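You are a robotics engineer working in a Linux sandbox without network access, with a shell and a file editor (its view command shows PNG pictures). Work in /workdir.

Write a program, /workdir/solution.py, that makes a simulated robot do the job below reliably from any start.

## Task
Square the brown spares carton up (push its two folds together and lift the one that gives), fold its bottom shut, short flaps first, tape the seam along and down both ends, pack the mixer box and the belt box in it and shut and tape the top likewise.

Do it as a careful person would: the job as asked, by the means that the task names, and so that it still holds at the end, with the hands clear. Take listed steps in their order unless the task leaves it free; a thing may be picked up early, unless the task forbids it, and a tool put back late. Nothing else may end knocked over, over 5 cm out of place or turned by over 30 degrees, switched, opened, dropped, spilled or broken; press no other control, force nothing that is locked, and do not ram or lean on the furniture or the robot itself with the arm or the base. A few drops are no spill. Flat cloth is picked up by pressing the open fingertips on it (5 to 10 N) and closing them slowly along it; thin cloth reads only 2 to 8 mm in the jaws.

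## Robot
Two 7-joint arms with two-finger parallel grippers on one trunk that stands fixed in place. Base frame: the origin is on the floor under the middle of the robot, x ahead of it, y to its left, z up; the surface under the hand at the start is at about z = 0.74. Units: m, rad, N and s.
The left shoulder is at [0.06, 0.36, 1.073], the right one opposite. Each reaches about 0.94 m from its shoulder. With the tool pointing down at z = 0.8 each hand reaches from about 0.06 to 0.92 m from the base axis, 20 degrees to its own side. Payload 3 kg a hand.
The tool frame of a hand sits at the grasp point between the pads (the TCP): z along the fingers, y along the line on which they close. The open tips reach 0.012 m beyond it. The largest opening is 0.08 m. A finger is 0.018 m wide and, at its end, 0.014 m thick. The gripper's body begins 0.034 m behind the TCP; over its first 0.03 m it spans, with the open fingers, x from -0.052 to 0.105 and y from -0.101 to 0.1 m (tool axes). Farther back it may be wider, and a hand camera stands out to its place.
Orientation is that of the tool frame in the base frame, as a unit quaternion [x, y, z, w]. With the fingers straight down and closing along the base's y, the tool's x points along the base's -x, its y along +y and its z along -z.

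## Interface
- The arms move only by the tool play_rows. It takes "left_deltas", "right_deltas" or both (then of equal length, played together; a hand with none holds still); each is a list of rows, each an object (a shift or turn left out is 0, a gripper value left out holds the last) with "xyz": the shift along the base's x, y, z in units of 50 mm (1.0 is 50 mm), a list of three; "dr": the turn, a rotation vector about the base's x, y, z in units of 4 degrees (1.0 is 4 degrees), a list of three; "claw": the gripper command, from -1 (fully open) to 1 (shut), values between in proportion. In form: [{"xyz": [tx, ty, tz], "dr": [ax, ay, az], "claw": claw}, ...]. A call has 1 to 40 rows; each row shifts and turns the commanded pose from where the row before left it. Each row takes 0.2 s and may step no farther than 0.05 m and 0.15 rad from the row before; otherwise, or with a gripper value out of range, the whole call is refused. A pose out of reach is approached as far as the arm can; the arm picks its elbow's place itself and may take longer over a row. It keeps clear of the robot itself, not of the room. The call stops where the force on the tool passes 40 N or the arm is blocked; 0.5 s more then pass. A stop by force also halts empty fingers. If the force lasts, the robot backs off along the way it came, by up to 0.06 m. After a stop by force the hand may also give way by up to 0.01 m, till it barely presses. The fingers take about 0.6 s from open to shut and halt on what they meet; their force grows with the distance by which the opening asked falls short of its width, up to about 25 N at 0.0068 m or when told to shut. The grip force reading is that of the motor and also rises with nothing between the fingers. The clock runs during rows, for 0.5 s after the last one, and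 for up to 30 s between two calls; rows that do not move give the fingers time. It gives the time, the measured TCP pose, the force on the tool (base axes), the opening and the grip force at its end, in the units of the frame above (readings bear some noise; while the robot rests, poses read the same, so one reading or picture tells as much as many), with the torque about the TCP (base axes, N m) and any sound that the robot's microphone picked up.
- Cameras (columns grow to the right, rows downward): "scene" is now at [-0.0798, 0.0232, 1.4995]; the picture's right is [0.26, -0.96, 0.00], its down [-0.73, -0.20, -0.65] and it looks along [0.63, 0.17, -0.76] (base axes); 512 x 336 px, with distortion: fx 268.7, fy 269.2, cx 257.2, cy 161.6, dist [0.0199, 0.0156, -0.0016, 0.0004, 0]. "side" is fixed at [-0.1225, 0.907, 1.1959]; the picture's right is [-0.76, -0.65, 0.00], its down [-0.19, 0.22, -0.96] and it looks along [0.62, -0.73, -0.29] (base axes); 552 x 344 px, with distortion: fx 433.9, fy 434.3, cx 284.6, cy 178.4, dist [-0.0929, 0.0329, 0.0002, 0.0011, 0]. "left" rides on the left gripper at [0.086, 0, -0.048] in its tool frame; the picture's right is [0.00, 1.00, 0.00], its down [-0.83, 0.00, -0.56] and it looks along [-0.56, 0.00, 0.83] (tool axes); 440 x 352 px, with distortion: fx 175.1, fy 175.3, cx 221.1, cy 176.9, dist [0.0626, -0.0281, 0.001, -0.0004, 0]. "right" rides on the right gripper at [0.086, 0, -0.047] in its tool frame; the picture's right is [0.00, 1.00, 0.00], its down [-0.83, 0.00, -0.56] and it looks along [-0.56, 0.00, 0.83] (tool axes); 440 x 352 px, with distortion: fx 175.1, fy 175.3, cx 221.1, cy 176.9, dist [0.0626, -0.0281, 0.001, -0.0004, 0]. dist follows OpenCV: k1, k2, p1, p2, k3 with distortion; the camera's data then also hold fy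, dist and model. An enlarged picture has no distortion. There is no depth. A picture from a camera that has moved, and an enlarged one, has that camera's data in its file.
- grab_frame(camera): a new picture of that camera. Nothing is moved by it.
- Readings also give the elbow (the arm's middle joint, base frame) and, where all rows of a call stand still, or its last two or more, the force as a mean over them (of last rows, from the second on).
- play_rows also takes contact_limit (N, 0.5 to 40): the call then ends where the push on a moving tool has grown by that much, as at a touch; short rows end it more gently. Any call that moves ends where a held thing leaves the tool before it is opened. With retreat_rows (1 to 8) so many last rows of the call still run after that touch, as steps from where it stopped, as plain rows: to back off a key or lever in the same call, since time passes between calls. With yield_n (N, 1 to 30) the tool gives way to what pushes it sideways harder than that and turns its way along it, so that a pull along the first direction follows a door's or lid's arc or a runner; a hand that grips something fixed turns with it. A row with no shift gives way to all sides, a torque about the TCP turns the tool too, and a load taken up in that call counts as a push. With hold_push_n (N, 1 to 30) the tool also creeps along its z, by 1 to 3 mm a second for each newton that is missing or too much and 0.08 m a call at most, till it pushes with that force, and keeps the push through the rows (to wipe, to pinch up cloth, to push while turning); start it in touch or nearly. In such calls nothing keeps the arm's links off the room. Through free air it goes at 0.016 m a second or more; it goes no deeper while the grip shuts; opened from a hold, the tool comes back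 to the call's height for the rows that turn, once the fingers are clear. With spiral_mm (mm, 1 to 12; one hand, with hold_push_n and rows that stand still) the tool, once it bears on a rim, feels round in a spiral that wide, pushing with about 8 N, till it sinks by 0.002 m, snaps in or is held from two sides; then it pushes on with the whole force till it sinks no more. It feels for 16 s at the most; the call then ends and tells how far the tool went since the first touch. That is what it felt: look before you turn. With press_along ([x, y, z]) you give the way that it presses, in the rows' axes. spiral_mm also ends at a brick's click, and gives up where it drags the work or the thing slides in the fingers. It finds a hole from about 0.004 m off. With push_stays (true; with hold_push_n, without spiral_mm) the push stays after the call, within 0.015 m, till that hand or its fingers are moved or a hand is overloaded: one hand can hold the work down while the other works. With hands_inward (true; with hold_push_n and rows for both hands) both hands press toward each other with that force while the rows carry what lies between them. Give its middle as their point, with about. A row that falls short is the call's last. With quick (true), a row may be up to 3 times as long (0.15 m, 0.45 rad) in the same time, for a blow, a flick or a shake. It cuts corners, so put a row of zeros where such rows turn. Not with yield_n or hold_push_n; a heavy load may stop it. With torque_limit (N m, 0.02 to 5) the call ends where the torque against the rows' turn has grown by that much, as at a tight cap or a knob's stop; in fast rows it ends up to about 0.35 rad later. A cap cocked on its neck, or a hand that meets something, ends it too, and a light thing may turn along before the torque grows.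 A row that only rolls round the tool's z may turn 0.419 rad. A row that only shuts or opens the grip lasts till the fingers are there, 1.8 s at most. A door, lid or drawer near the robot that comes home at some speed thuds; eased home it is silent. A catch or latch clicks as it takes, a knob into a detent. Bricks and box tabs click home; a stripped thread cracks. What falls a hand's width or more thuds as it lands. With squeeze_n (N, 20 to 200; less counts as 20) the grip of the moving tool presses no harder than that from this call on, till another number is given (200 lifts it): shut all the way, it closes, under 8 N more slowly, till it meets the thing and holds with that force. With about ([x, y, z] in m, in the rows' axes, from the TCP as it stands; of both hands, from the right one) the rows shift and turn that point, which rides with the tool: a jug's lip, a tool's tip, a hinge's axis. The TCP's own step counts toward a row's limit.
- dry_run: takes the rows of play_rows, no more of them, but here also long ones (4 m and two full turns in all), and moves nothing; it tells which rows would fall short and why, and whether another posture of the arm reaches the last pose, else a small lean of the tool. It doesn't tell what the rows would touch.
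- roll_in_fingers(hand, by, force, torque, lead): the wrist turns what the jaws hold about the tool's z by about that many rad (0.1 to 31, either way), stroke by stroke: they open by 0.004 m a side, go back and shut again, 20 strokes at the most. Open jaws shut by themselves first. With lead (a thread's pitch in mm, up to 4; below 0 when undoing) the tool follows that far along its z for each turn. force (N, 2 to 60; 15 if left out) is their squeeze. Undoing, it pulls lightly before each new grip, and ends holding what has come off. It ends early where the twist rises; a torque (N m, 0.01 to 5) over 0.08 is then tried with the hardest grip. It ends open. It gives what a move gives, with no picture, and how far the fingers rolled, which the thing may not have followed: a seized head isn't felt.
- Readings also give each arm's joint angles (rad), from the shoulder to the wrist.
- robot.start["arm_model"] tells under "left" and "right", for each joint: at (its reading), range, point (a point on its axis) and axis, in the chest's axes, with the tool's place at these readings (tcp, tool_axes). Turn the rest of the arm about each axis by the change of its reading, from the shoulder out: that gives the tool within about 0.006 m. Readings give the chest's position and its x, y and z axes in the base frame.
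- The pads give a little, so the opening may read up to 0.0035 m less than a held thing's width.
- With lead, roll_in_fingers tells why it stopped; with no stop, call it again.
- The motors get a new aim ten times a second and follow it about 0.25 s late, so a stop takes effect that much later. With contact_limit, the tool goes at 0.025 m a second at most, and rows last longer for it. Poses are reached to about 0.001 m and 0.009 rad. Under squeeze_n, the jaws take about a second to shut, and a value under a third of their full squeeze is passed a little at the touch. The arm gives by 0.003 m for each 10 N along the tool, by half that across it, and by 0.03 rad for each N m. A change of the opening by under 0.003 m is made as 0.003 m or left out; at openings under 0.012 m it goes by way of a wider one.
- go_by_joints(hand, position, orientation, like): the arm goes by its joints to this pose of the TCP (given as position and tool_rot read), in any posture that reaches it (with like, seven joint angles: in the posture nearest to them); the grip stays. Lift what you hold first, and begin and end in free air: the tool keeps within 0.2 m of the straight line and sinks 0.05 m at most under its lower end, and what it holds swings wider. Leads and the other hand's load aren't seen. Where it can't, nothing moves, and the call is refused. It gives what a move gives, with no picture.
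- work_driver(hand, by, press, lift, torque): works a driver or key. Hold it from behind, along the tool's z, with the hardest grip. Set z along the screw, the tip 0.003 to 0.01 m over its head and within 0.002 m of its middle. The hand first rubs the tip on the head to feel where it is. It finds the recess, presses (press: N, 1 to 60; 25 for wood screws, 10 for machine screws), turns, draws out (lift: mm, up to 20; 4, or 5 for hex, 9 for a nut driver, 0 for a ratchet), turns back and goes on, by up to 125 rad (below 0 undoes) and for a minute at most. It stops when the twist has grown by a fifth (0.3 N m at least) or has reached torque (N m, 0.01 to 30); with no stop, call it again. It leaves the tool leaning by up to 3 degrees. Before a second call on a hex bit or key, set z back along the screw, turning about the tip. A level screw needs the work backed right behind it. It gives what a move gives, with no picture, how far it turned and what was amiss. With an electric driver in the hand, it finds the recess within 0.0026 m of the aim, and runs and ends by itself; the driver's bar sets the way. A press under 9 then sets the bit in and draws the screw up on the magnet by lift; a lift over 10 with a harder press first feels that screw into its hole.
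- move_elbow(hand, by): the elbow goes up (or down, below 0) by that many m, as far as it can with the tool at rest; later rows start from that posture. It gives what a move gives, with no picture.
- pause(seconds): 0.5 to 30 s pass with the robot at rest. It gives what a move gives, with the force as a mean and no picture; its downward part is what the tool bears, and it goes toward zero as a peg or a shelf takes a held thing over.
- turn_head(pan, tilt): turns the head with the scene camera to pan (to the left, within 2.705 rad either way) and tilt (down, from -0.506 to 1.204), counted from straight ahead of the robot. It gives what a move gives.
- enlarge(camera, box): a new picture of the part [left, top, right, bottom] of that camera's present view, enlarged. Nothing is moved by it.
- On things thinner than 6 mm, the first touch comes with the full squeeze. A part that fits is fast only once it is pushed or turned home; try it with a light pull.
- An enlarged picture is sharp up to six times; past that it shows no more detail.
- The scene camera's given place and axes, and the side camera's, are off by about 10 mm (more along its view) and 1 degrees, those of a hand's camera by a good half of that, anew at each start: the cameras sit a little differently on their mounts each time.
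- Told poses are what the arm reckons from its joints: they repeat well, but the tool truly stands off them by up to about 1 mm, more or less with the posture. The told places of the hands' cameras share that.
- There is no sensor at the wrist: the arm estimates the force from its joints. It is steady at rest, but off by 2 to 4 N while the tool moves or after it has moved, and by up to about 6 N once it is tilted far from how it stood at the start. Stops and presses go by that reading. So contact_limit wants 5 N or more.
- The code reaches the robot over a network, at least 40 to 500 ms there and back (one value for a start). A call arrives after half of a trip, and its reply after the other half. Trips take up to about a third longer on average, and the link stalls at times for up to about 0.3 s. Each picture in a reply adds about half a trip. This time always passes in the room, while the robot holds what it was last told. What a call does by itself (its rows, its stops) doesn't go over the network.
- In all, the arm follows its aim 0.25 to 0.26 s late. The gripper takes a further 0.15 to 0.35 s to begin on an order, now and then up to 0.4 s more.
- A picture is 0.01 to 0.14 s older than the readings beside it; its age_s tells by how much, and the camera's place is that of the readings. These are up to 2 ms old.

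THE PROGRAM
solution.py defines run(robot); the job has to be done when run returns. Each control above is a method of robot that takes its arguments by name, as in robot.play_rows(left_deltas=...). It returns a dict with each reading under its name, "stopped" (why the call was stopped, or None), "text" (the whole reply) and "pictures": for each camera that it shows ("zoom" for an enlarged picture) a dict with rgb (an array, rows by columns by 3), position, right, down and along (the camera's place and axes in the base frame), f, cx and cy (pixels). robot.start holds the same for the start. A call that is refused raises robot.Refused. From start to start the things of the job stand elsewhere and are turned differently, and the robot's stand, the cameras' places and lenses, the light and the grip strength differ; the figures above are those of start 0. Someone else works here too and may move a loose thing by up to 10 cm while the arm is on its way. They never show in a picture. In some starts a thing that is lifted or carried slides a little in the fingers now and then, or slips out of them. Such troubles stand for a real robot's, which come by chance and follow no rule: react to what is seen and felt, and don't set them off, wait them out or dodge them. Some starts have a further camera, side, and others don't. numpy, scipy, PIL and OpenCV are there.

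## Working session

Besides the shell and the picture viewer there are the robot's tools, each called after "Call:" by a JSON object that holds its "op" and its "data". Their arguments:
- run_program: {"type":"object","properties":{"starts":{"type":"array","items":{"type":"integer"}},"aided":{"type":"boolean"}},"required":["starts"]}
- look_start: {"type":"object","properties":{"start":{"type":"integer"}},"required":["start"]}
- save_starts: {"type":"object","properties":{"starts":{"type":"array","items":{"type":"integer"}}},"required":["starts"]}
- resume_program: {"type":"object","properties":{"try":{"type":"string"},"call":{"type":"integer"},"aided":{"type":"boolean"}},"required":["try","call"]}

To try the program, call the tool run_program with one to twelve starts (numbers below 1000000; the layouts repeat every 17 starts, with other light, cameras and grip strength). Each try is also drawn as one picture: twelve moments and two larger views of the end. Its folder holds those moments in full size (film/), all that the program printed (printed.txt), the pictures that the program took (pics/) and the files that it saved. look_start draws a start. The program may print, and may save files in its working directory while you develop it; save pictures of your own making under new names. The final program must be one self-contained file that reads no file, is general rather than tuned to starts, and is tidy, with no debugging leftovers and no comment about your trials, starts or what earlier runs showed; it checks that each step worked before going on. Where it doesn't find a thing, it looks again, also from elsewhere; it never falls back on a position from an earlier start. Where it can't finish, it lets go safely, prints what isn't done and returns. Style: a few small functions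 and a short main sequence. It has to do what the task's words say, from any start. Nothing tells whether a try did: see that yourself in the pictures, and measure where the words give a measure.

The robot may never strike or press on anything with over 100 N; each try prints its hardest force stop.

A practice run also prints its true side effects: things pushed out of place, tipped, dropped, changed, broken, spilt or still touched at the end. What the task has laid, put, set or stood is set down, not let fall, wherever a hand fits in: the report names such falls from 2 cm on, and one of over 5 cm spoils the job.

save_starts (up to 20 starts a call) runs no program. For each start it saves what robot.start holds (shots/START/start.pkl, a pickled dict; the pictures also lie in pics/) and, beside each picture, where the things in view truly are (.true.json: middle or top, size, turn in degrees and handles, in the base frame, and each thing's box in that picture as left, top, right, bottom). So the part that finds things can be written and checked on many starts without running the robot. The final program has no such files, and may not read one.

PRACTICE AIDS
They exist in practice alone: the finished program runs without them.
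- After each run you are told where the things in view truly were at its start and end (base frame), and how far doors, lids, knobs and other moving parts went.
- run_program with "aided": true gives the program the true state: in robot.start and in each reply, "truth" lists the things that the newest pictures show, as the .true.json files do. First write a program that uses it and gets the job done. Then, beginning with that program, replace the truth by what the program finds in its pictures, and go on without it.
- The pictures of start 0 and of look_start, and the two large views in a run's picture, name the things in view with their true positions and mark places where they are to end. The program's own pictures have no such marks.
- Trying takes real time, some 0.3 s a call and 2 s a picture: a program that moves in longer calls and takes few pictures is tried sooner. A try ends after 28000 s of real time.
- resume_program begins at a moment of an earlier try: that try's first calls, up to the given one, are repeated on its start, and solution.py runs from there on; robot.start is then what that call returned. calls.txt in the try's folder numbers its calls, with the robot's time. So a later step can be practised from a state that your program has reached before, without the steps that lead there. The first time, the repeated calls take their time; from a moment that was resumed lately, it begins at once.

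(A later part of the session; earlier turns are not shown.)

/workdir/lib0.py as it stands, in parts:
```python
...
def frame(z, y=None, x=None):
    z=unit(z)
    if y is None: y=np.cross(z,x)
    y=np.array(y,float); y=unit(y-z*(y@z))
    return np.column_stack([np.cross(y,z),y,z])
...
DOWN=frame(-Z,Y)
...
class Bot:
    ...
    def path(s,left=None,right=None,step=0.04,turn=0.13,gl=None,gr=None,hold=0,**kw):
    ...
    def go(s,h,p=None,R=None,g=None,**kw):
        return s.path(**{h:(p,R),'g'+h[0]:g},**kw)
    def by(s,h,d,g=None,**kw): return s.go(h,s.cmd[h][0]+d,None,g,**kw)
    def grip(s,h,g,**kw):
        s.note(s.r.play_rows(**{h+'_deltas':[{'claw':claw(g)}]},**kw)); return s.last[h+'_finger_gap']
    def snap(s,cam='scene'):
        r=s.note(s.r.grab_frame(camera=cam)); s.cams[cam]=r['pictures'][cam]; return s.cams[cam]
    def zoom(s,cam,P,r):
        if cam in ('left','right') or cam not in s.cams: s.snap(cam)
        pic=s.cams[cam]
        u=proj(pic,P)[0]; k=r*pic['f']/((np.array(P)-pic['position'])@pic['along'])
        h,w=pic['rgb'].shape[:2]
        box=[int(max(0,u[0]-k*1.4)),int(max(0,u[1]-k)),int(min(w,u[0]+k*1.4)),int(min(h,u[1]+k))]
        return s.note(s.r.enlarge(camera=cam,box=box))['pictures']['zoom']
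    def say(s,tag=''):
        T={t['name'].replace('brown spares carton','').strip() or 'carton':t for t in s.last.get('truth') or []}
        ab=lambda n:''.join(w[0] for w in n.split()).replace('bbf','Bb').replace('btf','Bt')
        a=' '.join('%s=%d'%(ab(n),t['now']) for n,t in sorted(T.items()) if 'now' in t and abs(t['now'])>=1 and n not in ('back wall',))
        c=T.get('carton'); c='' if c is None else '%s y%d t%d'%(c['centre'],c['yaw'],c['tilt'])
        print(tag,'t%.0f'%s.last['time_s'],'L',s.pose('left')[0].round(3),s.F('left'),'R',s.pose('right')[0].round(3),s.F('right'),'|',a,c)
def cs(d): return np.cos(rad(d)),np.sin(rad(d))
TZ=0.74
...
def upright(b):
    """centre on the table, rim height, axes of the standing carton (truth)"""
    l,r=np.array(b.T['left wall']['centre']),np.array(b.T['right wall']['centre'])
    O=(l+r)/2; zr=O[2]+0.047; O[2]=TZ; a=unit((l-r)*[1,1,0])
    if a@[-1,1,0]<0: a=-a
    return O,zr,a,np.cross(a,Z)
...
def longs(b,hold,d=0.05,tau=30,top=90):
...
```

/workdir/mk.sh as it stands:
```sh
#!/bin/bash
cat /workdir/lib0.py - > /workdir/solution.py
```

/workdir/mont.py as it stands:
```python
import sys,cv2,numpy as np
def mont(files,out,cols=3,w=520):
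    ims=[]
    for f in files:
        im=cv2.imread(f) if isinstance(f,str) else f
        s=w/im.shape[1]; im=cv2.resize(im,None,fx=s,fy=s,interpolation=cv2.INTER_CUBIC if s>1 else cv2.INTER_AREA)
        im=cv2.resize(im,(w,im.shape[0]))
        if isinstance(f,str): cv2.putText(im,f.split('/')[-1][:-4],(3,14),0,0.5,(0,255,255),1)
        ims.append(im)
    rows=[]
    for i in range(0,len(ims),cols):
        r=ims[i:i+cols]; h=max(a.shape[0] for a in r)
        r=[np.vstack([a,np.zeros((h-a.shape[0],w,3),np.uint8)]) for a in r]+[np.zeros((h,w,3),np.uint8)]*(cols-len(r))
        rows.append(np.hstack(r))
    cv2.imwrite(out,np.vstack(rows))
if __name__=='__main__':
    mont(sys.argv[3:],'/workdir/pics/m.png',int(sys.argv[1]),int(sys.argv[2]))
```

Call:
{"op": "resume_program", "data": {"try": "015_start1", "call": 40, "aided": true}}

```text
start 1: the program ran to its end; ended at 186 s after 16 calls; force stops 0; side effects: none; picture: runs/018_start1/film.png
truly, at the start (base frame, m): brown spares carton middle [0.585, -0.035, 0.742], turned -90.0 degrees; mixer box middle [0.559, 0.243, 0.759], turned 63.0 degrees; brown spares carton inside top [0.54, -0.035, 0.818], turned -90.0 degrees; belt box middle [0.736, 0.246, 0.757], turned 80.0 degrees; brown spares carton back wall middle [0.585, -0.185, 0.751], turned to 178.0 degrees (shut 90.0, open 0.0); brown spares carton back top flap middle [0.674, -0.185, 0.751], turned to 0.0 degrees (shut 90.0, open 0.0); brown spares carton right wall middle [0.585, -0.22, 0.744], turned to 2.0 degrees (shut 90.0, open 0.0); brown spares carton right top flap middle [0.67, -0.22, 0.744], turned to -0.0 degrees (shut 90.0, open 0.0); brown spares carton back bottom flap middle [0.496, -0.185, 0.751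], turned to 0.0 degrees (shut 90.0, open 0.0); brown spares carton front top flap middle [0.674, -0.035, 0.742], turned to 0.0 degrees (shut 90.0, open 0.0); brown spares carton left wall middle [0.585, 0.0, 0.748], turned to 2.0 degrees (shut 90.0, open 0.0); brown spares carton right bottom flap middle [0.5, -0.22, 0.744], turned to -0.0 degrees (shut 90.0, open 0.0); brown spares carton left top flap middle [0.67, 0.0, 0.748], turned to 0.0 degrees (shut 90.0, open 0.0); brown spares carton front bottom flap middle [0.496, -0.035, 0.742], turned to 0.0 degrees (shut 90.0, open 0.0); brown spares carton left bottom flap middle [0.5, 0.0, 0.748], turned to 0.0 degrees (shut 90.0, open 0.0); red tape gun middle [0.619, -0.436, 0.769], turned 10.0 degrees
truly, at the end (base frame, m): brown spares carton middle [0.523, -0.114, 0.866], turned -44.0 degrees; mixer box middle [0.559, 0.243, 0.759], turned 63.0 degrees; brown spares carton inside top [0.577, -0.059, 0.911], turned -44.0 degrees; belt box middle [0.736, 0.246, 0.757], turned 80.0 degrees; brown spares carton front bottom flap middle [0.523, -0.114, 0.955], turned to 0.1 degrees (shut 90.0, open 0.0); brown spares carton left bottom flap middle [0.525, -0.008, 0.914], turned to 89.5 degrees (shut 90.0, open 0.0); brown spares carton back bottom flap middle [0.632, -0.005, 0.955], turned to 0.2 degrees (shut 90.0, open 0.0); brown spares carton right bottom flap middle [0.63, -0.111, 0.914], turned to 88.3 degrees (shut 90.0, open 0.0); brown spares carton left wall middle [0.498, 0.019, 0.866], turned to 89.5 degrees (shut 90.0, open 0.0); brown spares carton right wall middle [0.657, -0.138, 0.866], turned to 89.5 degrees (shut 90.0, open 0.0); red tape gun middle [0.619, -0.436, 0.769], turned 10.0 degrees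; brown spares carton back wall middle [0.632, -0.005, 0.866], turned to 90.5 degrees (shut 90.0, open 0.0); brown spares carton left top flap middle [0.498, 0.019, 0.782], turned to -0.0 degrees (shut 90.0, open 0.0); brown spares carton front top flap middle [0.524, -0.114, 0.778], turned to 0.6 degrees (shut 90.0, open 0.0); brown spares carton right top flap middle [0.657, -0.138, 0.782], turned to 0.0 degrees (shut 90.0, open 0.0); brown spares carton back top flap middle [0.632, -0.005, 0.778], turned to 0.4 degrees (shut 90.0, open 0.0)
truly, parts that move: brown spares carton back wall turns from 90 (shut) to 0 (open) degrees: 178 at the start, 90.5 to 178 on the way, 90.5 at the end; brown spares carton back top flap turns from 90 (shut) to 0 (open) degrees: 0 at the start, 0 to 0.7 on the way, 0.4 at the end; brown spares carton right wall turns from 90 (shut) to 0 (open) degrees: 2 at the start, 2 to 89.5 on the way, 89.5 at the end; brown spares carton right top flap turns from 90 (shut) to 0 (open) degrees: -0 at the start, -0 to -0 on the way, 0 at the end; brown spares carton back bottom flap turns from 90 (shut) to 0 (open) degrees: 0 at the start, 0 to 0.2 on the way, 0.2 at the end; brown spares carton front top flap turns from 90 (shut) to 0 (open) degrees: 0 at the start, 0 to 0.7 on the way, 0.6 at the end; brown spares carton left wall turns from 90 (shut) to 0 (open) degrees: 2 at the start, 2 to 89.5 on the way, 89.5 at the end; brown spares carton right bottom flap turns from 90 (shut) to 0 (open) degrees: -0 at the start, -0 to 154.5 on the way, 88.3 at the end
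90 t156 L [0.497 0.021 0.924] [-2.8  2.4  6.3] R [ 0.66  -0.139  0.925] [ 4.4 -2.1  5. ] | lbf=85 lw=89 rbf=84 rw=89 [0.524, -0.114, 0.866] y-44 t90
120 t158 L [0.496 0.021 0.905] [-0.8  1.9  5.7] R [ 0.661 -0.14   0.905] [ 1.1 -0.8  5. ] | lbf=112 lw=89 rbf=112 rw=89 [0.524, -0.114, 0.866] y-44 t90
130 t160 L [0.495 0.023 0.898] [-0.4  0.4  4.9] R [ 0.662 -0.141  0.899] [-1.   0.   5.1] | lbf=122 lw=89 rbf=121 rw=89 [0.524, -0.114, 0.866] y-44 t90
138 t161 L [0.492 0.026 0.893] [-0.5 -1.   5.3] R [ 0.664 -0.143  0.894] [-0.9  1.3  4.1] | lbf=131 lw=89 rbf=129 rw=89 [0.524, -0.114, 0.866] y-44 t90
146 t163 L [0.489 0.028 0.888] [0.9 0.1 4.9] R [ 0.667 -0.146  0.889] [-1.8  1.5  3. ] | lbf=138 lw=89 rbf=137 rw=89 [0.524, -0.114, 0.866] y-44 t90
154 t165 L [0.486 0.031 0.884] [ 1.3 -0.9  5. ] R [ 0.67  -0.149  0.884] [-2.4  2.2  2.5] | lbf=147 lw=89 rbf=145 rw=89 [0.524, -0.114, 0.866] y-44 t90
162 t167 L [0.482 0.035 0.88 ] [ 2.4 -1.5  3.4] R [ 0.674 -0.153  0.88 ] [-1.4  0.9  2.2] | lbf=156 lw=89 rbf=154 rw=89 [0.524, -0.114, 0.866] y-44 t90
rel t171 L [0.495 0.022 1.04 ] [-0.5  0.2  0.4] R [ 0.661 -0.14   1.04 ] [ 0.6 -0.5 -0.4] | lbf=89 lw=89 rbf=88 rw=89 [0.523, -0.114, 0.866] y-44 t90
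later t182 L [0.495 0.022 1.04 ] [-0.7  0.2  0.5] R [ 0.661 -0.14   1.04 ] [ 0.4 -0.4  0. ] | lbf=89 lw=89 rbf=88 rw=89 [0.523, -0.114, 0.866] y-44 t90
end t184 L [0.5  0.25 1.1 ] [-0.3  0.4  1.7] R [ 0.501 -0.35   1.1  ] [ 0.2 -1.3 -0.6] | lbf=89 lw=89 rbf=88 rw=89 [0.523, -0.114, 0.866] y-44 t90
```

```bash
cd /workdir; tail -n 3 runs/018_start1/calls.txt; ./mk.sh <<'E'
def run(robot):
    b=Bot(robot); b.snap('side')
    longs(b,20)
    b.path(left=([0.5,0.25,1.1],DOWN),right=([0.5,-0.35,1.1],DOWN)); b.zoom('scene',[0.58,-0.06,0.9],0.2); b.say('end'); b.snap('scene')
E
```

```text
54 184.5 s play_rows
55 184.9 s grab_frame
56 185.5 s enlarge
```

Call:
{"op": "resume_program", "data": {"try": "018_start1", "call": 55, "aided": true}}

```text
start 1: the program ran to its end; ended at 231 s after 12 calls; force stops 0; side effects: none; picture: runs/019_start1/film.png
truly, at the start (base frame, m): brown spares carton middle [0.585, -0.035, 0.742], turned -90.0 degrees; mixer box middle [0.559, 0.243, 0.759], turned 63.0 degrees; brown spares carton inside top [0.54, -0.035, 0.818], turned -90.0 degrees; belt box middle [0.736, 0.246, 0.757], turned 80.0 degrees; brown spares carton back wall middle [0.585, -0.185, 0.751], turned to 178.0 degrees (shut 90.0, open 0.0); brown spares carton back top flap middle [0.674, -0.185, 0.751], turned to 0.0 degrees (shut 90.0, open 0.0); brown spares carton right wall middle [0.585, -0.22, 0.744], turned to 2.0 degrees (shut 90.0, open 0.0); brown spares carton right top flap middle [0.67, -0.22, 0.744], turned to -0.0 degrees (shut 90.0, open 0.0); brown spares carton back bottom flap middle [0.496, -0.185, 0.751], turned to 0.0 degrees (shut 90.0, open 0.0); brown spares carton front top flap middle [0.674, -0.035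, 0.742], turned to 0.0 degrees (shut 90.0, open 0.0); brown spares carton left wall middle [0.585, 0.0, 0.748], turned to 2.0 degrees (shut 90.0, open 0.0); brown spares carton right bottom flap middle [0.5, -0.22, 0.744], turned to -0.0 degrees (shut 90.0, open 0.0); brown spares carton left top flap middle [0.67, 0.0, 0.748], turned to 0.0 degrees (shut 90.0, open 0.0); brown spares carton front bottom flap middle [0.496, -0.035, 0.742], turned to 0.0 degrees (shut 90.0, open 0.0); brown spares carton left bottom flap middle [0.5, 0.0, 0.748], turned to 0.0 degrees (shut 90.0, open 0.0); red tape gun middle [0.619, -0.436, 0.769], turned 10.0 degrees
truly, at the end (base frame, m): brown spares carton middle [0.524, -0.114, 0.866], turned -44.0 degrees; mixer box middle [0.559, 0.243, 0.759], turned 63.0 degrees; brown spares carton inside top [0.577, -0.058, 0.911], turned -44.0 degrees; belt box middle [0.736, 0.246, 0.757], turned 80.0 degrees; brown spares carton front bottom flap middle [0.544, -0.092, 0.941], turned to 50.9 degrees (shut 90.0, open 0.0); brown spares carton left bottom flap middle [0.524, -0.008, 0.914], turned to 89.5 degrees (shut 90.0, open 0.0); brown spares carton left wall middle [0.497, 0.019, 0.866], turned to 89.1 degrees (shut 90.0, open 0.0); brown spares carton right bottom flap middle [0.631, -0.109, 0.914], turned to 88.3 degrees (shut 90.0, open 0.0); brown spares carton back bottom flap middle [0.611, -0.025, 0.942], turned to 50.3 degrees (shut 90.0, open 0.0); brown spares carton right wall middle [0.658, -0.136, 0.866], turned to 89.1 degrees (shut 90.0, open 0.0); brown spares carton back wall middle [0.631, -0.004, 0.866], turned to 90.9 degrees (shut 90.0, open 0.0); red tape gun middle [0.619, -0.436, 0.769], turned 10.0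 degrees; brown spares carton left top flap middle [0.497, 0.019, 0.782], turned to -0.0 degrees (shut 90.0, open 0.0); brown spares carton front top flap middle [0.524, -0.113, 0.778], turned to 1.2 degrees (shut 90.0, open 0.0); brown spares carton right top flap middle [0.658, -0.136, 0.782], turned to 0.0 degrees (shut 90.0, open 0.0)
truly, parts that move: brown spares carton back wall turns from 90 (shut) to 0 (open) degrees: 178 at the start, 90.5 to 178 on the way, 90.9 at the end; brown spares carton back top flap turns from 90 (shut) to 0 (open) degrees: 0 at the start, 0 to 0.7 on the way, 0.2 at the end; brown spares carton right wall turns from 90 (shut) to 0 (open) degrees: 2 at the start, 2 to 89.5 on the way, 89.1 at the end; brown spares carton right top flap turns from 90 (shut) to 0 (open) degrees: -0 at the start, -0 to -0 on the way, 0 at the end; brown spares carton back bottom flap turns from 90 (shut) to 0 (open) degrees: 0 at the start, 0 to 85.6 on the way, 50.3 at the end; brown spares carton front top flap turns from 90 (shut) to 0 (open) degrees: 0 at the start, 0 to 1.2 on the way, 1.2 at the end; brown spares carton left wall turns from 90 (shut) to 0 (open) degrees: 2 at the start, 2 to 89.5 on the way, 89.1 at the end; brown spares carton right bottom flap turns from 90 (shut) to 0 (open) degrees: -0 at the start, -0 to 154.5 on the way, 88.3 at the end
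30 t195 L [0.61  0.002 0.975] [6.  5.3 1.6] R [ 0.545 -0.12   0.974] [-3.5 -7.2  1.8] | Bb=27 fbf=26 lbf=89 lw=89 rbf=88 rw=89 [0.524, -0.113, 0.867] y-44 t90
60 t198 L [ 0.594 -0.015  0.956] [6.  3.5 2. ] R [ 0.561 -0.103  0.955] [-4.2 -4.1  3.2] | Bb=57 fbf=57 lbf=89 lw=89 rbf=88 rw=89 [0.524, -0.113, 0.866] y-44 t90
90 t200 L [ 0.587 -0.022  0.937] [2.7 4.1 7.3] R [ 0.568 -0.097  0.937] [-3.  -3.7  7.3] | Bb=85 fbf=85 lbf=89 lw=89 rbf=89 rw=89 [0.524, -0.113, 0.866] y-44 t90
held t222 L [ 0.587 -0.022  0.936] [2.6 3.6 6.7] R [ 0.568 -0.097  0.936] [-2.4 -3.4  6.1] | Bb=85 fbf=86 lbf=89 lw=89 rbf=89 rw=89 [0.524, -0.113, 0.866] y-44 t90
rel t225 L [0.614 0.005 1.078] [-0.3  0.4 -0.7] R [ 0.54  -0.125  1.079] [ 1.3  0.2 -0.3] | Bb=50 fbf=50 ftf=1 lbf=89 lw=89 rbf=88 rw=89 [0.524, -0.114, 0.866] y-44 t90
end t230 L [0.5   0.25  1.099] [-0.8  0.2  0.6] R [ 0.498 -0.352  1.1  ] [0.7 0.2 1. ] | Bb=50 fbf=50 ftf=1 lbf=89 lw=89 rbf=88 rw=89 [0.524, -0.114, 0.866] y-44 t90
```

```bash
cd /workdir; ls -t pics | head -40; ls runs/002_start1/pics runs/003_start1/pics; tail -n 3 runs/019_start1/calls.txt
```

```text
m.png
m1.png
all_b.png
all_a.png
runs/002_start1/pics:
000_left.json
000_left.png
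000_right.json
000_right.png
000_scene.json
000_scene.png
000_side.json
000_side.png
003_scene.json
003_scene.png
004_zoom.json
004_zoom.png
005_right.json
005_right.png
007_right.json
007_right.png
008_zoom.json
008_zoom.png
009_zoom.json
009_zoom.png
011_side.json
011_side.png
014_right.json
014_right.png
016_right.json
016_right.png

runs/003_start1/pics:
000_left.json
000_left.png
000_right.json
000_right.png
000_scene.json
000_scene.png
000_side.json
000_side.png
002_right.json
002_right.png
003_zoom.json
003_zoom.png
006_right.json
006_right.png
007_zoom.json
007_zoom.png
012_right.json
012_right.png
013_zoom.json
013_zoom.png
014_right.json
014_right.png
015_zoom.json
015_zoom.png
020_right.json
020_right.png
022_zoom.json
022_zoom.png
023_right.json
023_right.png
024_zoom.json
024_zoom.png
030_left.json
030_left.png
031_zoom.json
031_zoom.png
033_left.json
033_left.png
035_zoom.json
035_zoom.png
038_left.json
038_left.png
039_zoom.json
039_zoom.png
040_left.json
040_left.png
042_zoom.json
042_zoom.png
65 230.0 s play_rows
66 230.4 s enlarge
67 231.0 s grab_frame
```

```bash
cd /workdir; python3 mont.py 2 700 runs/003_start1/pics/003_zoom.png runs/003_start1/pics/007_zoom.png runs/003_start1/pics/013_zoom.png runs/003_start1/pics/015_zoom.png
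```

```text
(no output)
```

View /workdir/pics/m.png

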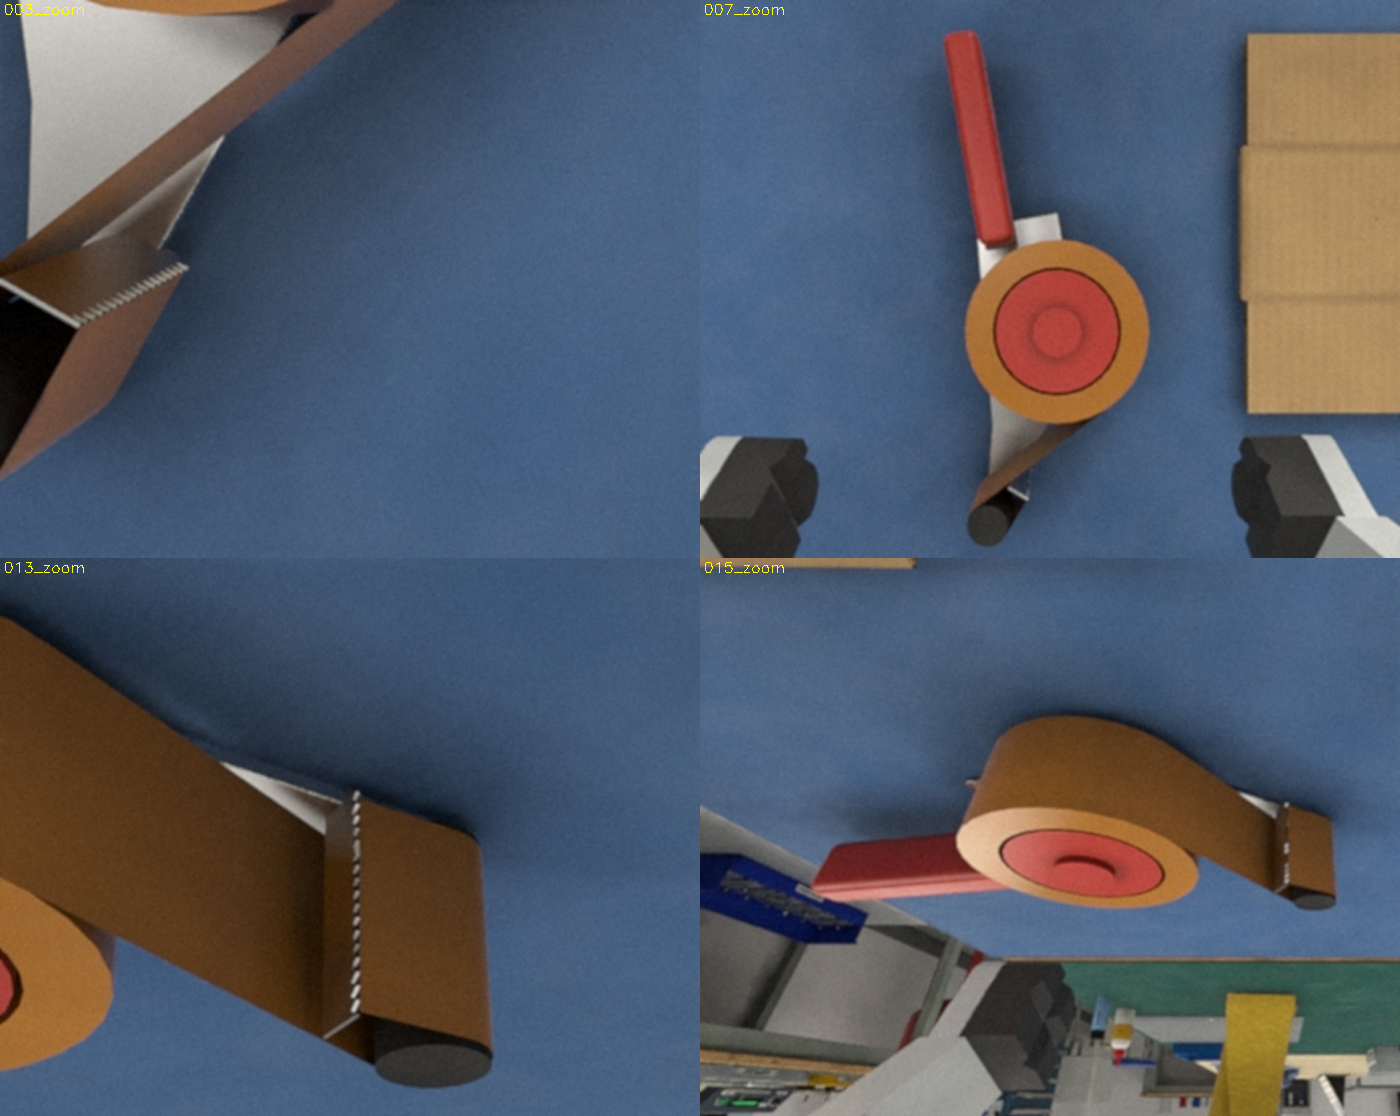

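```bash
cd /workdir; cat >> lib0.py <<'E'
UG=0.045
def take_gun(b):
    g=b.T['red tape gun']; u=np.array([*cs(g['yaw']),0]); p=np.array(g['handles'][0])+UG*u; p[2]=0.767; R=frame(-Z,x=-u)
    b.path(right=[(p+0.15*Z,R),(p+0.04*Z,R)],gr=0.06); b.go('right',p,step=0.015)
    print('gap',b.grip('right',0)); b.snap('right')
    b.by('right',0.05*Z,step=0.01); b.by('right',0.2*Z,hold=3); b.say('gun up'); print(b.last['right_wrist_torque'],b.last['right_finger_gap'],b.last['right_finger_force']); b.snap('right')
    return p,R
def gunpose(O,zr,a,n,s,z,th):
    """roller centre s along the seam and z over the lid"""
    ct,st=cs(th); u=ct*a+st*Z; v=st*a-ct*Z
    c=O+s*a+(zr+0.007-TZ+z)*Z
    return c-(0.230-UG)*u+0.034*v+0.003*n,frame(n,x=-u)
E
./mk.sh <<'E'
def run(robot):
    b=Bot(robot); b.snap('side'); b.snap('scene')
    O,zr,a,n=upright(b); print(O,zr,a,n)
    take_gun(b)
    for th in (-90,-60,-45):
        b.path(right=gunpose(O,zr,a,n,-0.17,0.03,th),hold=3); b.say(th); print(b.last['right_wrist_torque'],b.last['right_finger_gap'],b.last['right_joint angles'])
    b.snap('right'); b.snap('side'); b.snap('scene'); print(b.T['red tape gun'])
E
```

```text
(no output)
```

Call:
{"op": "resume_program", "data": {"try": "019_start1", "call": 67, "aided": true}}

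```text
start 1: the program ran to its end; ended at 256 s after 15 calls; force stops 0; side effects: sc gun is still touched; picture: runs/020_start1/film.png
truly, at the start (base frame, m): brown spares carton middle [0.585, -0.035, 0.742], turned -90.0 degrees; mixer box middle [0.559, 0.243, 0.759], turned 63.0 degrees; brown spares carton inside top [0.54, -0.035, 0.818], turned -90.0 degrees; belt box middle [0.736, 0.246, 0.757], turned 80.0 degrees; brown spares carton back wall middle [0.585, -0.185, 0.751], turned to 178.0 degrees (shut 90.0, open 0.0); brown spares carton back top flap middle [0.674, -0.185, 0.751], turned to 0.0 degrees (shut 90.0, open 0.0); brown spares carton right wall middle [0.585, -0.22, 0.744], turned to 2.0 degrees (shut 90.0, open 0.0); brown spares carton right top flap middle [0.67, -0.22, 0.744], turned to -0.0 degrees (shut 90.0, open 0.0); brown spares carton back bottom flap middle [0.496, -0.185, 0.751], turned to 0.0 degrees (shut 90.0, open 0.0); brown spares carton front top flap middle [0.674, -0.035, 0.742], turned to 0.0 degrees (shut 90.0, open 0.0); brown spares carton left wall middle [0.585, 0.0, 0.748], turned to 2.0 degrees (shut 90.0, open 0.0); brown spares carton right bottom flap middle [0.5, -0.22, 0.744], turned to -0.0 degrees (shut 90.0, open 0.0); brown spares carton left top flap middle [0.67, 0.0, 0.748], turned to 0.0 degrees (shut 90.0, open 0.0); brown spares carton front bottom flap middle [0.496, -0.035, 0.742], turned to 0.0 degrees (shut 90.0, open 0.0); brown spares carton left bottom flap middle [0.5, 0.0, 0.748], turned to 0.0 degrees (shut 90.0, open 0.0); red tape gun middle [0.619, -0.436, 0.769], turned 10.0 degrees
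truly, at the end (base frame, m): brown spares carton middle [0.524, -0.114, 0.866], turned -44.0 degrees; mixer box middle [0.559, 0.243, 0.759], turned 63.0 degrees; brown spares carton inside top [0.577, -0.058, 0.911], turned -44.0 degrees; belt box middle [0.736, 0.246, 0.757], turned 80.0 degrees; red tape gun middle [0.796, -0.267, 1.01], turned 136.0 degrees; brown spares carton right wall middle [0.658, -0.136, 0.866], turned to 89.1 degrees (shut 90.0, open 0.0); brown spares carton right bottom flap middle [0.631, -0.109, 0.914], turned to 88.3 degrees (shut 90.0, open 0.0); brown spares carton left bottom flap middle [0.524, -0.008, 0.914], turned to 89.5 degrees (shut 90.0, open 0.0); brown spares carton left wall middle [0.497, 0.019, 0.866], turned to 89.1 degrees (shut 90.0, open 0.0); brown spares carton back bottom flap middle [0.611, -0.025, 0.942], turned to 50.3 degrees (shut 90.0, open 0.0); leaflet middle [0.999, -0.11, 0.873], turned -90.0 degrees; brown spares carton right top flap middle [0.658, -0.136, 0.782], turned to 0.0 degrees (shut 90.0, open 0.0); brown spares carton front bottom flap middle [0.544, -0.092, 0.941], turned to 50.9 degrees (shut 90.0, open 0.0); brown spares carton back wall middle [0.631, -0.004, 0.866], turned to 90.9 degrees (shut 90.0, open 0.0); brown spares carton left top flap middle [0.497, 0.019, 0.782], turned to -0.0 degrees (shut 90.0, open 0.0); brown spares carton back top flap middle [0.631, -0.004, 0.778], turned to 0.2 degrees (shut 90.0, open 0.0)
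truly, parts that move: brown spares carton back wall turns from 90 (shut) to 0 (open) degrees: 178 at the start, 90.5 to 178 on the way, 90.9 at the end; brown spares carton back top flap turns from 90 (shut) to 0 (open) degrees: 0 at the start, 0 to 0.6 on the way, 0.2 at the end; brown spares carton right wall turns from 90 (shut) to 0 (open) degrees: 2 at the start, 2 to 89.5 on the way, 89.1 at the end; brown spares carton right top flap turns from 90 (shut) to 0 (open) degrees: -0 at the start, -0 to -0 on the way, 0 at the end; brown spares carton back bottom flap turns from 90 (shut) to 0 (open) degrees: 0 at the start, 0 to 85.6 on the way, 50.3 at the end; brown spares carton front top flap turns from 90 (shut) to 0 (open) degrees: 0 at the start, 0 to 1.2 on the way, 1.2 at the end; brown spares carton left wall turns from 90 (shut) to 0 (open) degrees: 2 at the start, 2 to 89.5 on the way, 89.1 at the end; brown spares carton right bottom flap turns from 90 (shut) to 0 (open) degrees: -0 at the start, -0 to 89.5 on the way, 88.3 at the end
[ 0.5775 -0.0585  0.74  ] 0.913 [-0.7204  0.6936  0.    ] [ 0.6936  0.7204 -0.    ]
gap 0.0218
gun up t244 L [0.5   0.25  1.099] [0.3 0.1 1. ] R [ 0.574 -0.463  1.016] [-0.2 -1.5 -4.7] | Bb=50 fbf=50 ftf=1 lbf=89 lw=89 rbf=88 rw=89 [0.524, -0.114, 0.866] y-44 t90
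[0.11, 0.16, -0.02] 0.0218 41.0
-90 t250 L [0.5   0.25  1.099] [-0.1  0.4  0.8] R [ 0.726 -0.198  1.134] [ 3.8  0.4 -3.4] | Bb=50 fbf=50 ftf=1 lbf=89 lw=89 rbf=88 rw=89 [0.524, -0.114, 0.866] y-44 t90
[0.21, -0.07, 0.24] 0.0218 [0.25, 0.157, -0.148, 2.079, 2.218, 0.934, 0.696]
-60 t252 L [0.5  0.25 1.1 ] [-0.5  1.4 -0.6] R [ 0.789 -0.259  1.092] [ 3.6  0.  -3.2] | Bb=50 fbf=50 lbf=89 lw=89 rbf=88 rw=89 [0.524, -0.114, 0.866] y-44 t90
[-0.02, -0.03, 0.09] 0.0218 [0.187, 0.384, -0.225, 1.883, 2.149, 1.061, 1.285]
-45 t254 L [0.5   0.25  1.099] [-0.6  2.1 -1.2] R [ 0.812 -0.282  1.056] [ 3.7  0.7 -4. ] | Bb=50 fbf=50 lbf=89 lw=89 rbf=88 rw=89 [0.524, -0.114, 0.866] y-44 t90
[-0.1, -0.24, 0.23] 0.0218 [0.122, 0.506, -0.208, 1.792, 2.138, 1.117, 1.541]
{'name': 'red tape gun', 'centre': [0.796, -0.267, 1.01], 'size': [0.307, 0.125, 0.058], 'yaw': 136.0, 'tilt': 90, 'foot_top_z': [0.857, 1.163], 'handles': [[0.834, -0.304, 1.088]]}
```

```bash
cd /workdir; ls runs/020_start1/pics/*.png; tail -n 4 runs/020_start1/calls.txt; python3 mont.py 3 480 $(ls runs/020_start1/pics/*.png | tail -n 5)
```

```text
runs/020_start1/pics/098_scene.png
runs/020_start1/pics/099_side.png
runs/020_start1/pics/100_scene.png
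runs/020_start1/pics/104_right.png
runs/020_start1/pics/107_right.png
runs/020_start1/pics/112_right.png
runs/020_start1/pics/113_side.png
runs/020_start1/pics/114_scene.png
79 254.3 s play_rows
80 254.7 s grab_frame
81 255.2 s grab_frame
82 255.8 s grab_frame
```

View /workdir/pics/m.png

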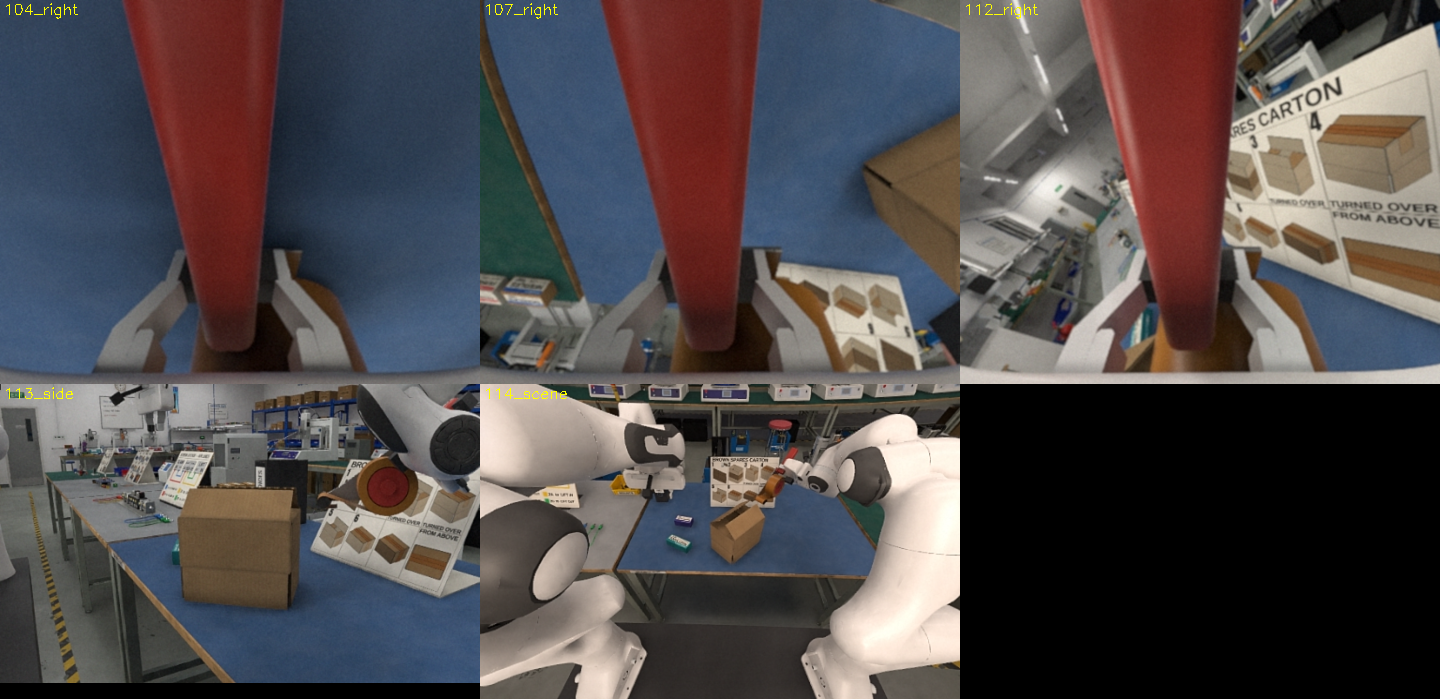

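```bash
cd /workdir; cat >> lib0.py <<'E'
def holdpose(O,zr,a,n,s,z,tau=15):
    ct,st=cs(tau); zt=-ct*Z-st*a; xt=ct*a-st*Z
    return O+s*a+(zr+0.007-TZ+z+0.009*abs(st))*Z-0.012*zt,frame(zt,x=xt)
def gsay(b,tag):
    b.say(tag); print('    tq',b.last['right_wrist_torque'],b.last['right_finger_gap'])
E
./mk.sh <<'E'
def run(robot):
    b=Bot(robot); b.snap('side')
    U=O,zr,a,n=upright(b)
    b.path(left=[holdpose(*U,0.07,0.12),holdpose(*U,0.07,0.05)],gl=0.06)
    b.path(left=[holdpose(*U,0.07,-0.004)],step=0.008,hold=3); gsay(b,'hold')
    G=lambda s,z,th:gunpose(*U,s,z,th)
    b.path(right=[G(-0.15,-0.045,-55),G(-0.132,-0.045,-55)],hold=3); gsay(b,'near')
    for s in (-0.126,-0.122,-0.118):
        b.path(right=G(s,-0.045,-55),step=0.003,hold=3); gsay(b,s)
    b.zoom('side',O-0.11*a+0.17*Z,0.1)
    b.path(right=G(-0.118,-0.02,-55),step=0.004,hold=3); gsay(b,'up')
    b.path(right=G(-0.118,0,-55),step=0.004,hold=3); gsay(b,'up')
    b.zoom('side',O-0.11*a+0.17*Z,0.1)
    b.path(right=[G(-0.117,0.006,-58),G(-0.111,0.009,-62),G(-0.09,0.009,-70)],step=0.004,turn=0.04,hold=3); gsay(b,'corner')
    b.zoom('side',O-0.11*a+0.17*Z,0.1)
    b.path(right=[G(-0.03,0.009,-70)],step=0.005,hold=3); gsay(b,'top')
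    b.zoom('side',O-0.08*a+0.17*Z,0.12); b.zoom('scene',O+0.17*Z,0.15)
    print(b.last.keys()); print([t['name'] for t in b.last['truth']])
E
```

```text
(no output)
```

Call:
{"op": "resume_program", "data": {"try": "020_start1", "call": 82, "aided": true}}

```text
start 1: the program ran to its end; ended at 288 s after 16 calls; force stops 0; side effects: sc carton back bottom is still touched; sc carton front bottom is still touched; sc gun is still touched; picture: runs/021_start1/film.png
truly, at the start (base frame, m): brown spares carton middle [0.585, -0.035, 0.742], turned -90.0 degrees; mixer box middle [0.559, 0.243, 0.759], turned 63.0 degrees; brown spares carton inside top [0.54, -0.035, 0.818], turned -90.0 degrees; belt box middle [0.736, 0.246, 0.757], turned 80.0 degrees; brown spares carton back wall middle [0.585, -0.185, 0.751], turned to 178.0 degrees (shut 90.0, open 0.0); brown spares carton back top flap middle [0.674, -0.185, 0.751], turned to 0.0 degrees (shut 90.0, open 0.0); brown spares carton right wall middle [0.585, -0.22, 0.744], turned to 2.0 degrees (shut 90.0, open 0.0); brown spares carton right top flap middle [0.67, -0.22, 0.744], turned to -0.0 degrees (shut 90.0, open 0.0); brown spares carton back bottom flap middle [0.496, -0.185, 0.751], turned to 0.0 degrees (shut 90.0, open 0.0); brown spares carton front top flap middle [0.674, -0.035, 0.742], turned to 0.0 degrees (shut 90.0, open 0.0); brown spares carton left wall middle [0.585, 0.0, 0.748], turned to 2.0 degrees (shut 90.0, open 0.0); brown spares carton right bottom flap middle [0.5, -0.22, 0.744], turned to -0.0 degrees (shut 90.0, open 0.0); brown spares carton left top flap middle [0.67, 0.0, 0.748], turned to 0.0 degrees (shut 90.0, open 0.0); brown spares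 carton front bottom flap middle [0.496, -0.035, 0.742], turned to 0.0 degrees (shut 90.0, open 0.0); brown spares carton left bottom flap middle [0.5, 0.0, 0.748], turned to 0.0 degrees (shut 90.0, open 0.0); red tape gun middle [0.619, -0.436, 0.769], turned 10.0 degrees
truly, at the end (base frame, m): brown spares carton middle [0.513, -0.104, 0.866], turned -45.0 degrees; mixer box middle [0.559, 0.243, 0.759], turned 63.0 degrees; belt box middle [0.736, 0.246, 0.757], turned 80.0 degrees; brown spares carton left bottom flap middle [0.514, 0.004, 0.913], turned to 90.0 degrees (shut 90.0, open 0.0); red tape gun middle [0.684, -0.162, 1.05], turned -56.0 degrees; brown spares carton back bottom flap middle [0.593, -0.02, 0.917], turned to 90.3 degrees (shut 90.0, open 0.0); brown spares carton front bottom flap middle [0.54, -0.077, 0.917], turned to 89.9 degrees (shut 90.0, open 0.0); brown spares carton left wall middle [0.487, 0.03, 0.866], turned to 90.9 degrees (shut 90.0, open 0.0); brown spares carton back wall middle [0.619, 0.007, 0.866], turned to 89.1 degrees (shut 90.0, open 0.0); brown spares carton right bottom flap middle [0.618, -0.101, 0.913], turned to 90.0 degrees (shut 90.0, open 0.0); brown spares carton left top flap middle [0.487, 0.03, 0.781], turned to -0.0 degrees (shut 90.0, open 0.0); brown spares carton back top flap middle [0.619, 0.007, 0.778], turned to 0.8 degrees (shut 90.0, open 0.0); brown spares carton front top flap middle [0.514, -0.104, 0.778], turned to 0.6 degrees (shut 90.0, open 0.0); brown spares carton right wall middle [0.646, -0.127, 0.866], turned to 90.9 degrees (shut 90.0, open 0.0); brown spares carton right top flap middle [0.646, -0.127, 0.782], turned to 0.0 degrees (shut 90.0, open 0.0); leaflet middle [0.999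, -0.11, 0.873], turned -90.0 degrees
truly, parts that move: brown spares carton back wall turns from 90 (shut) to 0 (open) degrees: 178 at the start, 89.1 to 178 on the way, 89.1 at the end; brown spares carton back top flap turns from 90 (shut) to 0 (open) degrees: 0 at the start, 0 to 0.8 on the way, 0.8 at the end; brown spares carton right wall turns from 90 (shut) to 0 (open) degrees: 2 at the start, 2 to 90.9 on the way, 90.9 at the end; brown spares carton right top flap turns from 90 (shut) to 0 (open) degrees: -0 at the start, -0 to -0 on the way, 0 at the end; brown spares carton back bottom flap turns from 90 (shut) to 0 (open) degrees: 0 at the start, 0 to 90.3 on the way, 90.3 at the end; brown spares carton front top flap turns from 90 (shut) to 0 (open) degrees: 0 at the start, 0 to 1.2 on the way, 0.6 at the end; brown spares carton left wall turns from 90 (shut) to 0 (open) degrees: 2 at the start, 2 to 90.9 on the way, 90.9 at the end; brown spares carton right bottom flap turns from 90 (shut) to 0 (open) degrees: -0 at the start, -0 to 90 on the way, 90 at the end
008  0.934] [-1.5  1.7 12. ] R [ 0.766 -0.236  1.007] [ 8.5 -3.3 -2.7] | Bb=88 fbf=87 lbf=89 lw=89 rbf=89 rw=89 [0.524, -0.113, 0.867] y-44 t90
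    tq [-0.7, -0.63, 0.2] 0.0218
-0.118 t270 L [ 0.525 -0.008  0.934] [-2.1  2.7 12. ] R [ 0.764 -0.235  1.008] [ 9.3 -4.7 -2.5] | Bb=88 fbf=87 lbf=89 lw=89 rbf=89 rw=89 [0.524, -0.113, 0.866] y-44 t90
    tq [-0.73, -1.07, 0.03] 0.0218
['heard: rip']
up t274 L [ 0.524 -0.007  0.933] [-1.7  4.3 12.3] R [ 0.763 -0.235  1.032] [ 8.4 -3.4 -4.3] | Bb=89 fbf=88 lbf=89 lw=89 rbf=89 rw=89 [0.524, -0.112, 0.867] y-44 t90
    tq [-0.65, -0.87, 0.11] 0.0221
['heard: rip']
up t276 L [ 0.524 -0.007  0.933] [-2.   4.7 12.2] R [ 0.763 -0.234  1.052] [ 7.9 -3.9 -4.8] | Bb=89 fbf=88 lbf=89 lw=89 rbf=89 rw=89 [0.524, -0.112, 0.867] y-44 t90
    tq [-0.72, -0.77, 0.18] 0.0221
OFF right 0.0114 2.3
['heard: rip']
corner t283 L [ 0.524 -0.007  0.932] [-4.2  3.4 10. ] R [ 0.716 -0.191  1.1  ] [15.8 -8.8 13.9] | Bb=90 fbf=89 lbf=89 lw=89 rbf=89 rw=89 [0.522, -0.112, 0.866] y-44 t90
    tq [-0.75, -1.01, 0.42] 0.0232
['heard: rip']
top t287 L [ 0.523 -0.007  0.932] [-4.6  4.2  9.2] R [ 0.672 -0.146  1.091] [10.9 -4.7 -3.1] | Bb=90 fbf=89 lbf=90 lw=90 rbf=90 rw=90 [0.514, -0.104, 0.866] y-45 t90
    tq [-1.12, -1.31, 0.39] 0.0308
dict_keys(['stopped', 'text', 'time_s', 'left_position', 'left_tool_rot', 'left_force', 'left_wrist_torque', 'left_finger_gap', 'left_finger_force', 'left_joint angles', 'left_elbow', 'right_position', 'right_tool_rot', 'right_force', 'right_wrist_torque', 'right_finger_gap', 'right_finger_force', 'right_joint angles', 'right_elbow', 'chest position', 'chest axes', 'head pan, tilt', 'taken', 'truth', 'pictures', 'arm_model', "left joints allow a turn about the tool's z of", 'left_mean force', 'right_mean force', "right joints allow a turn about the tool's z of", 'heard', '3.07 times; it has an f, cx and cy of its own', '2.56 times; it has an f, cx and cy of its own', '4.91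 times; it has an f, cx and cy of its own'])
['brown spares carton', 'mixer box', 'brown spares carton inside', 'belt box', 'brown spares carton left bottom flap', 'red tape gun', 'brown spares carton back bottom flap', 'brown spares carton front bottom flap', 'brown spares carton left wall', 'brown spares carton back wall', 'brown spares carton right bottom flap', 'brown spares carton left top flap', 'brown spares carton back top flap', 'brown spares carton front top flap', 'brown spares carton right wall', 'brown spares carton right top flap']
```

```bash
cd /workdir; cat > last.sh <<'E'
#!/bin/bash
# last.sh cols width pattern [n]
d=$(ls -d /workdir/runs/* | tail -n 1); echo $d; tail -n 1 $d/calls.txt
python3 /workdir/mont.py $1 $2 $(ls $d/pics/*$3.png | tail -n ${4:-12})
E
chmod +x last.sh; ./last.sh 3 500 zoom
```

```text
/workdir/runs/021_start1
98 288.0 s enlarge
```

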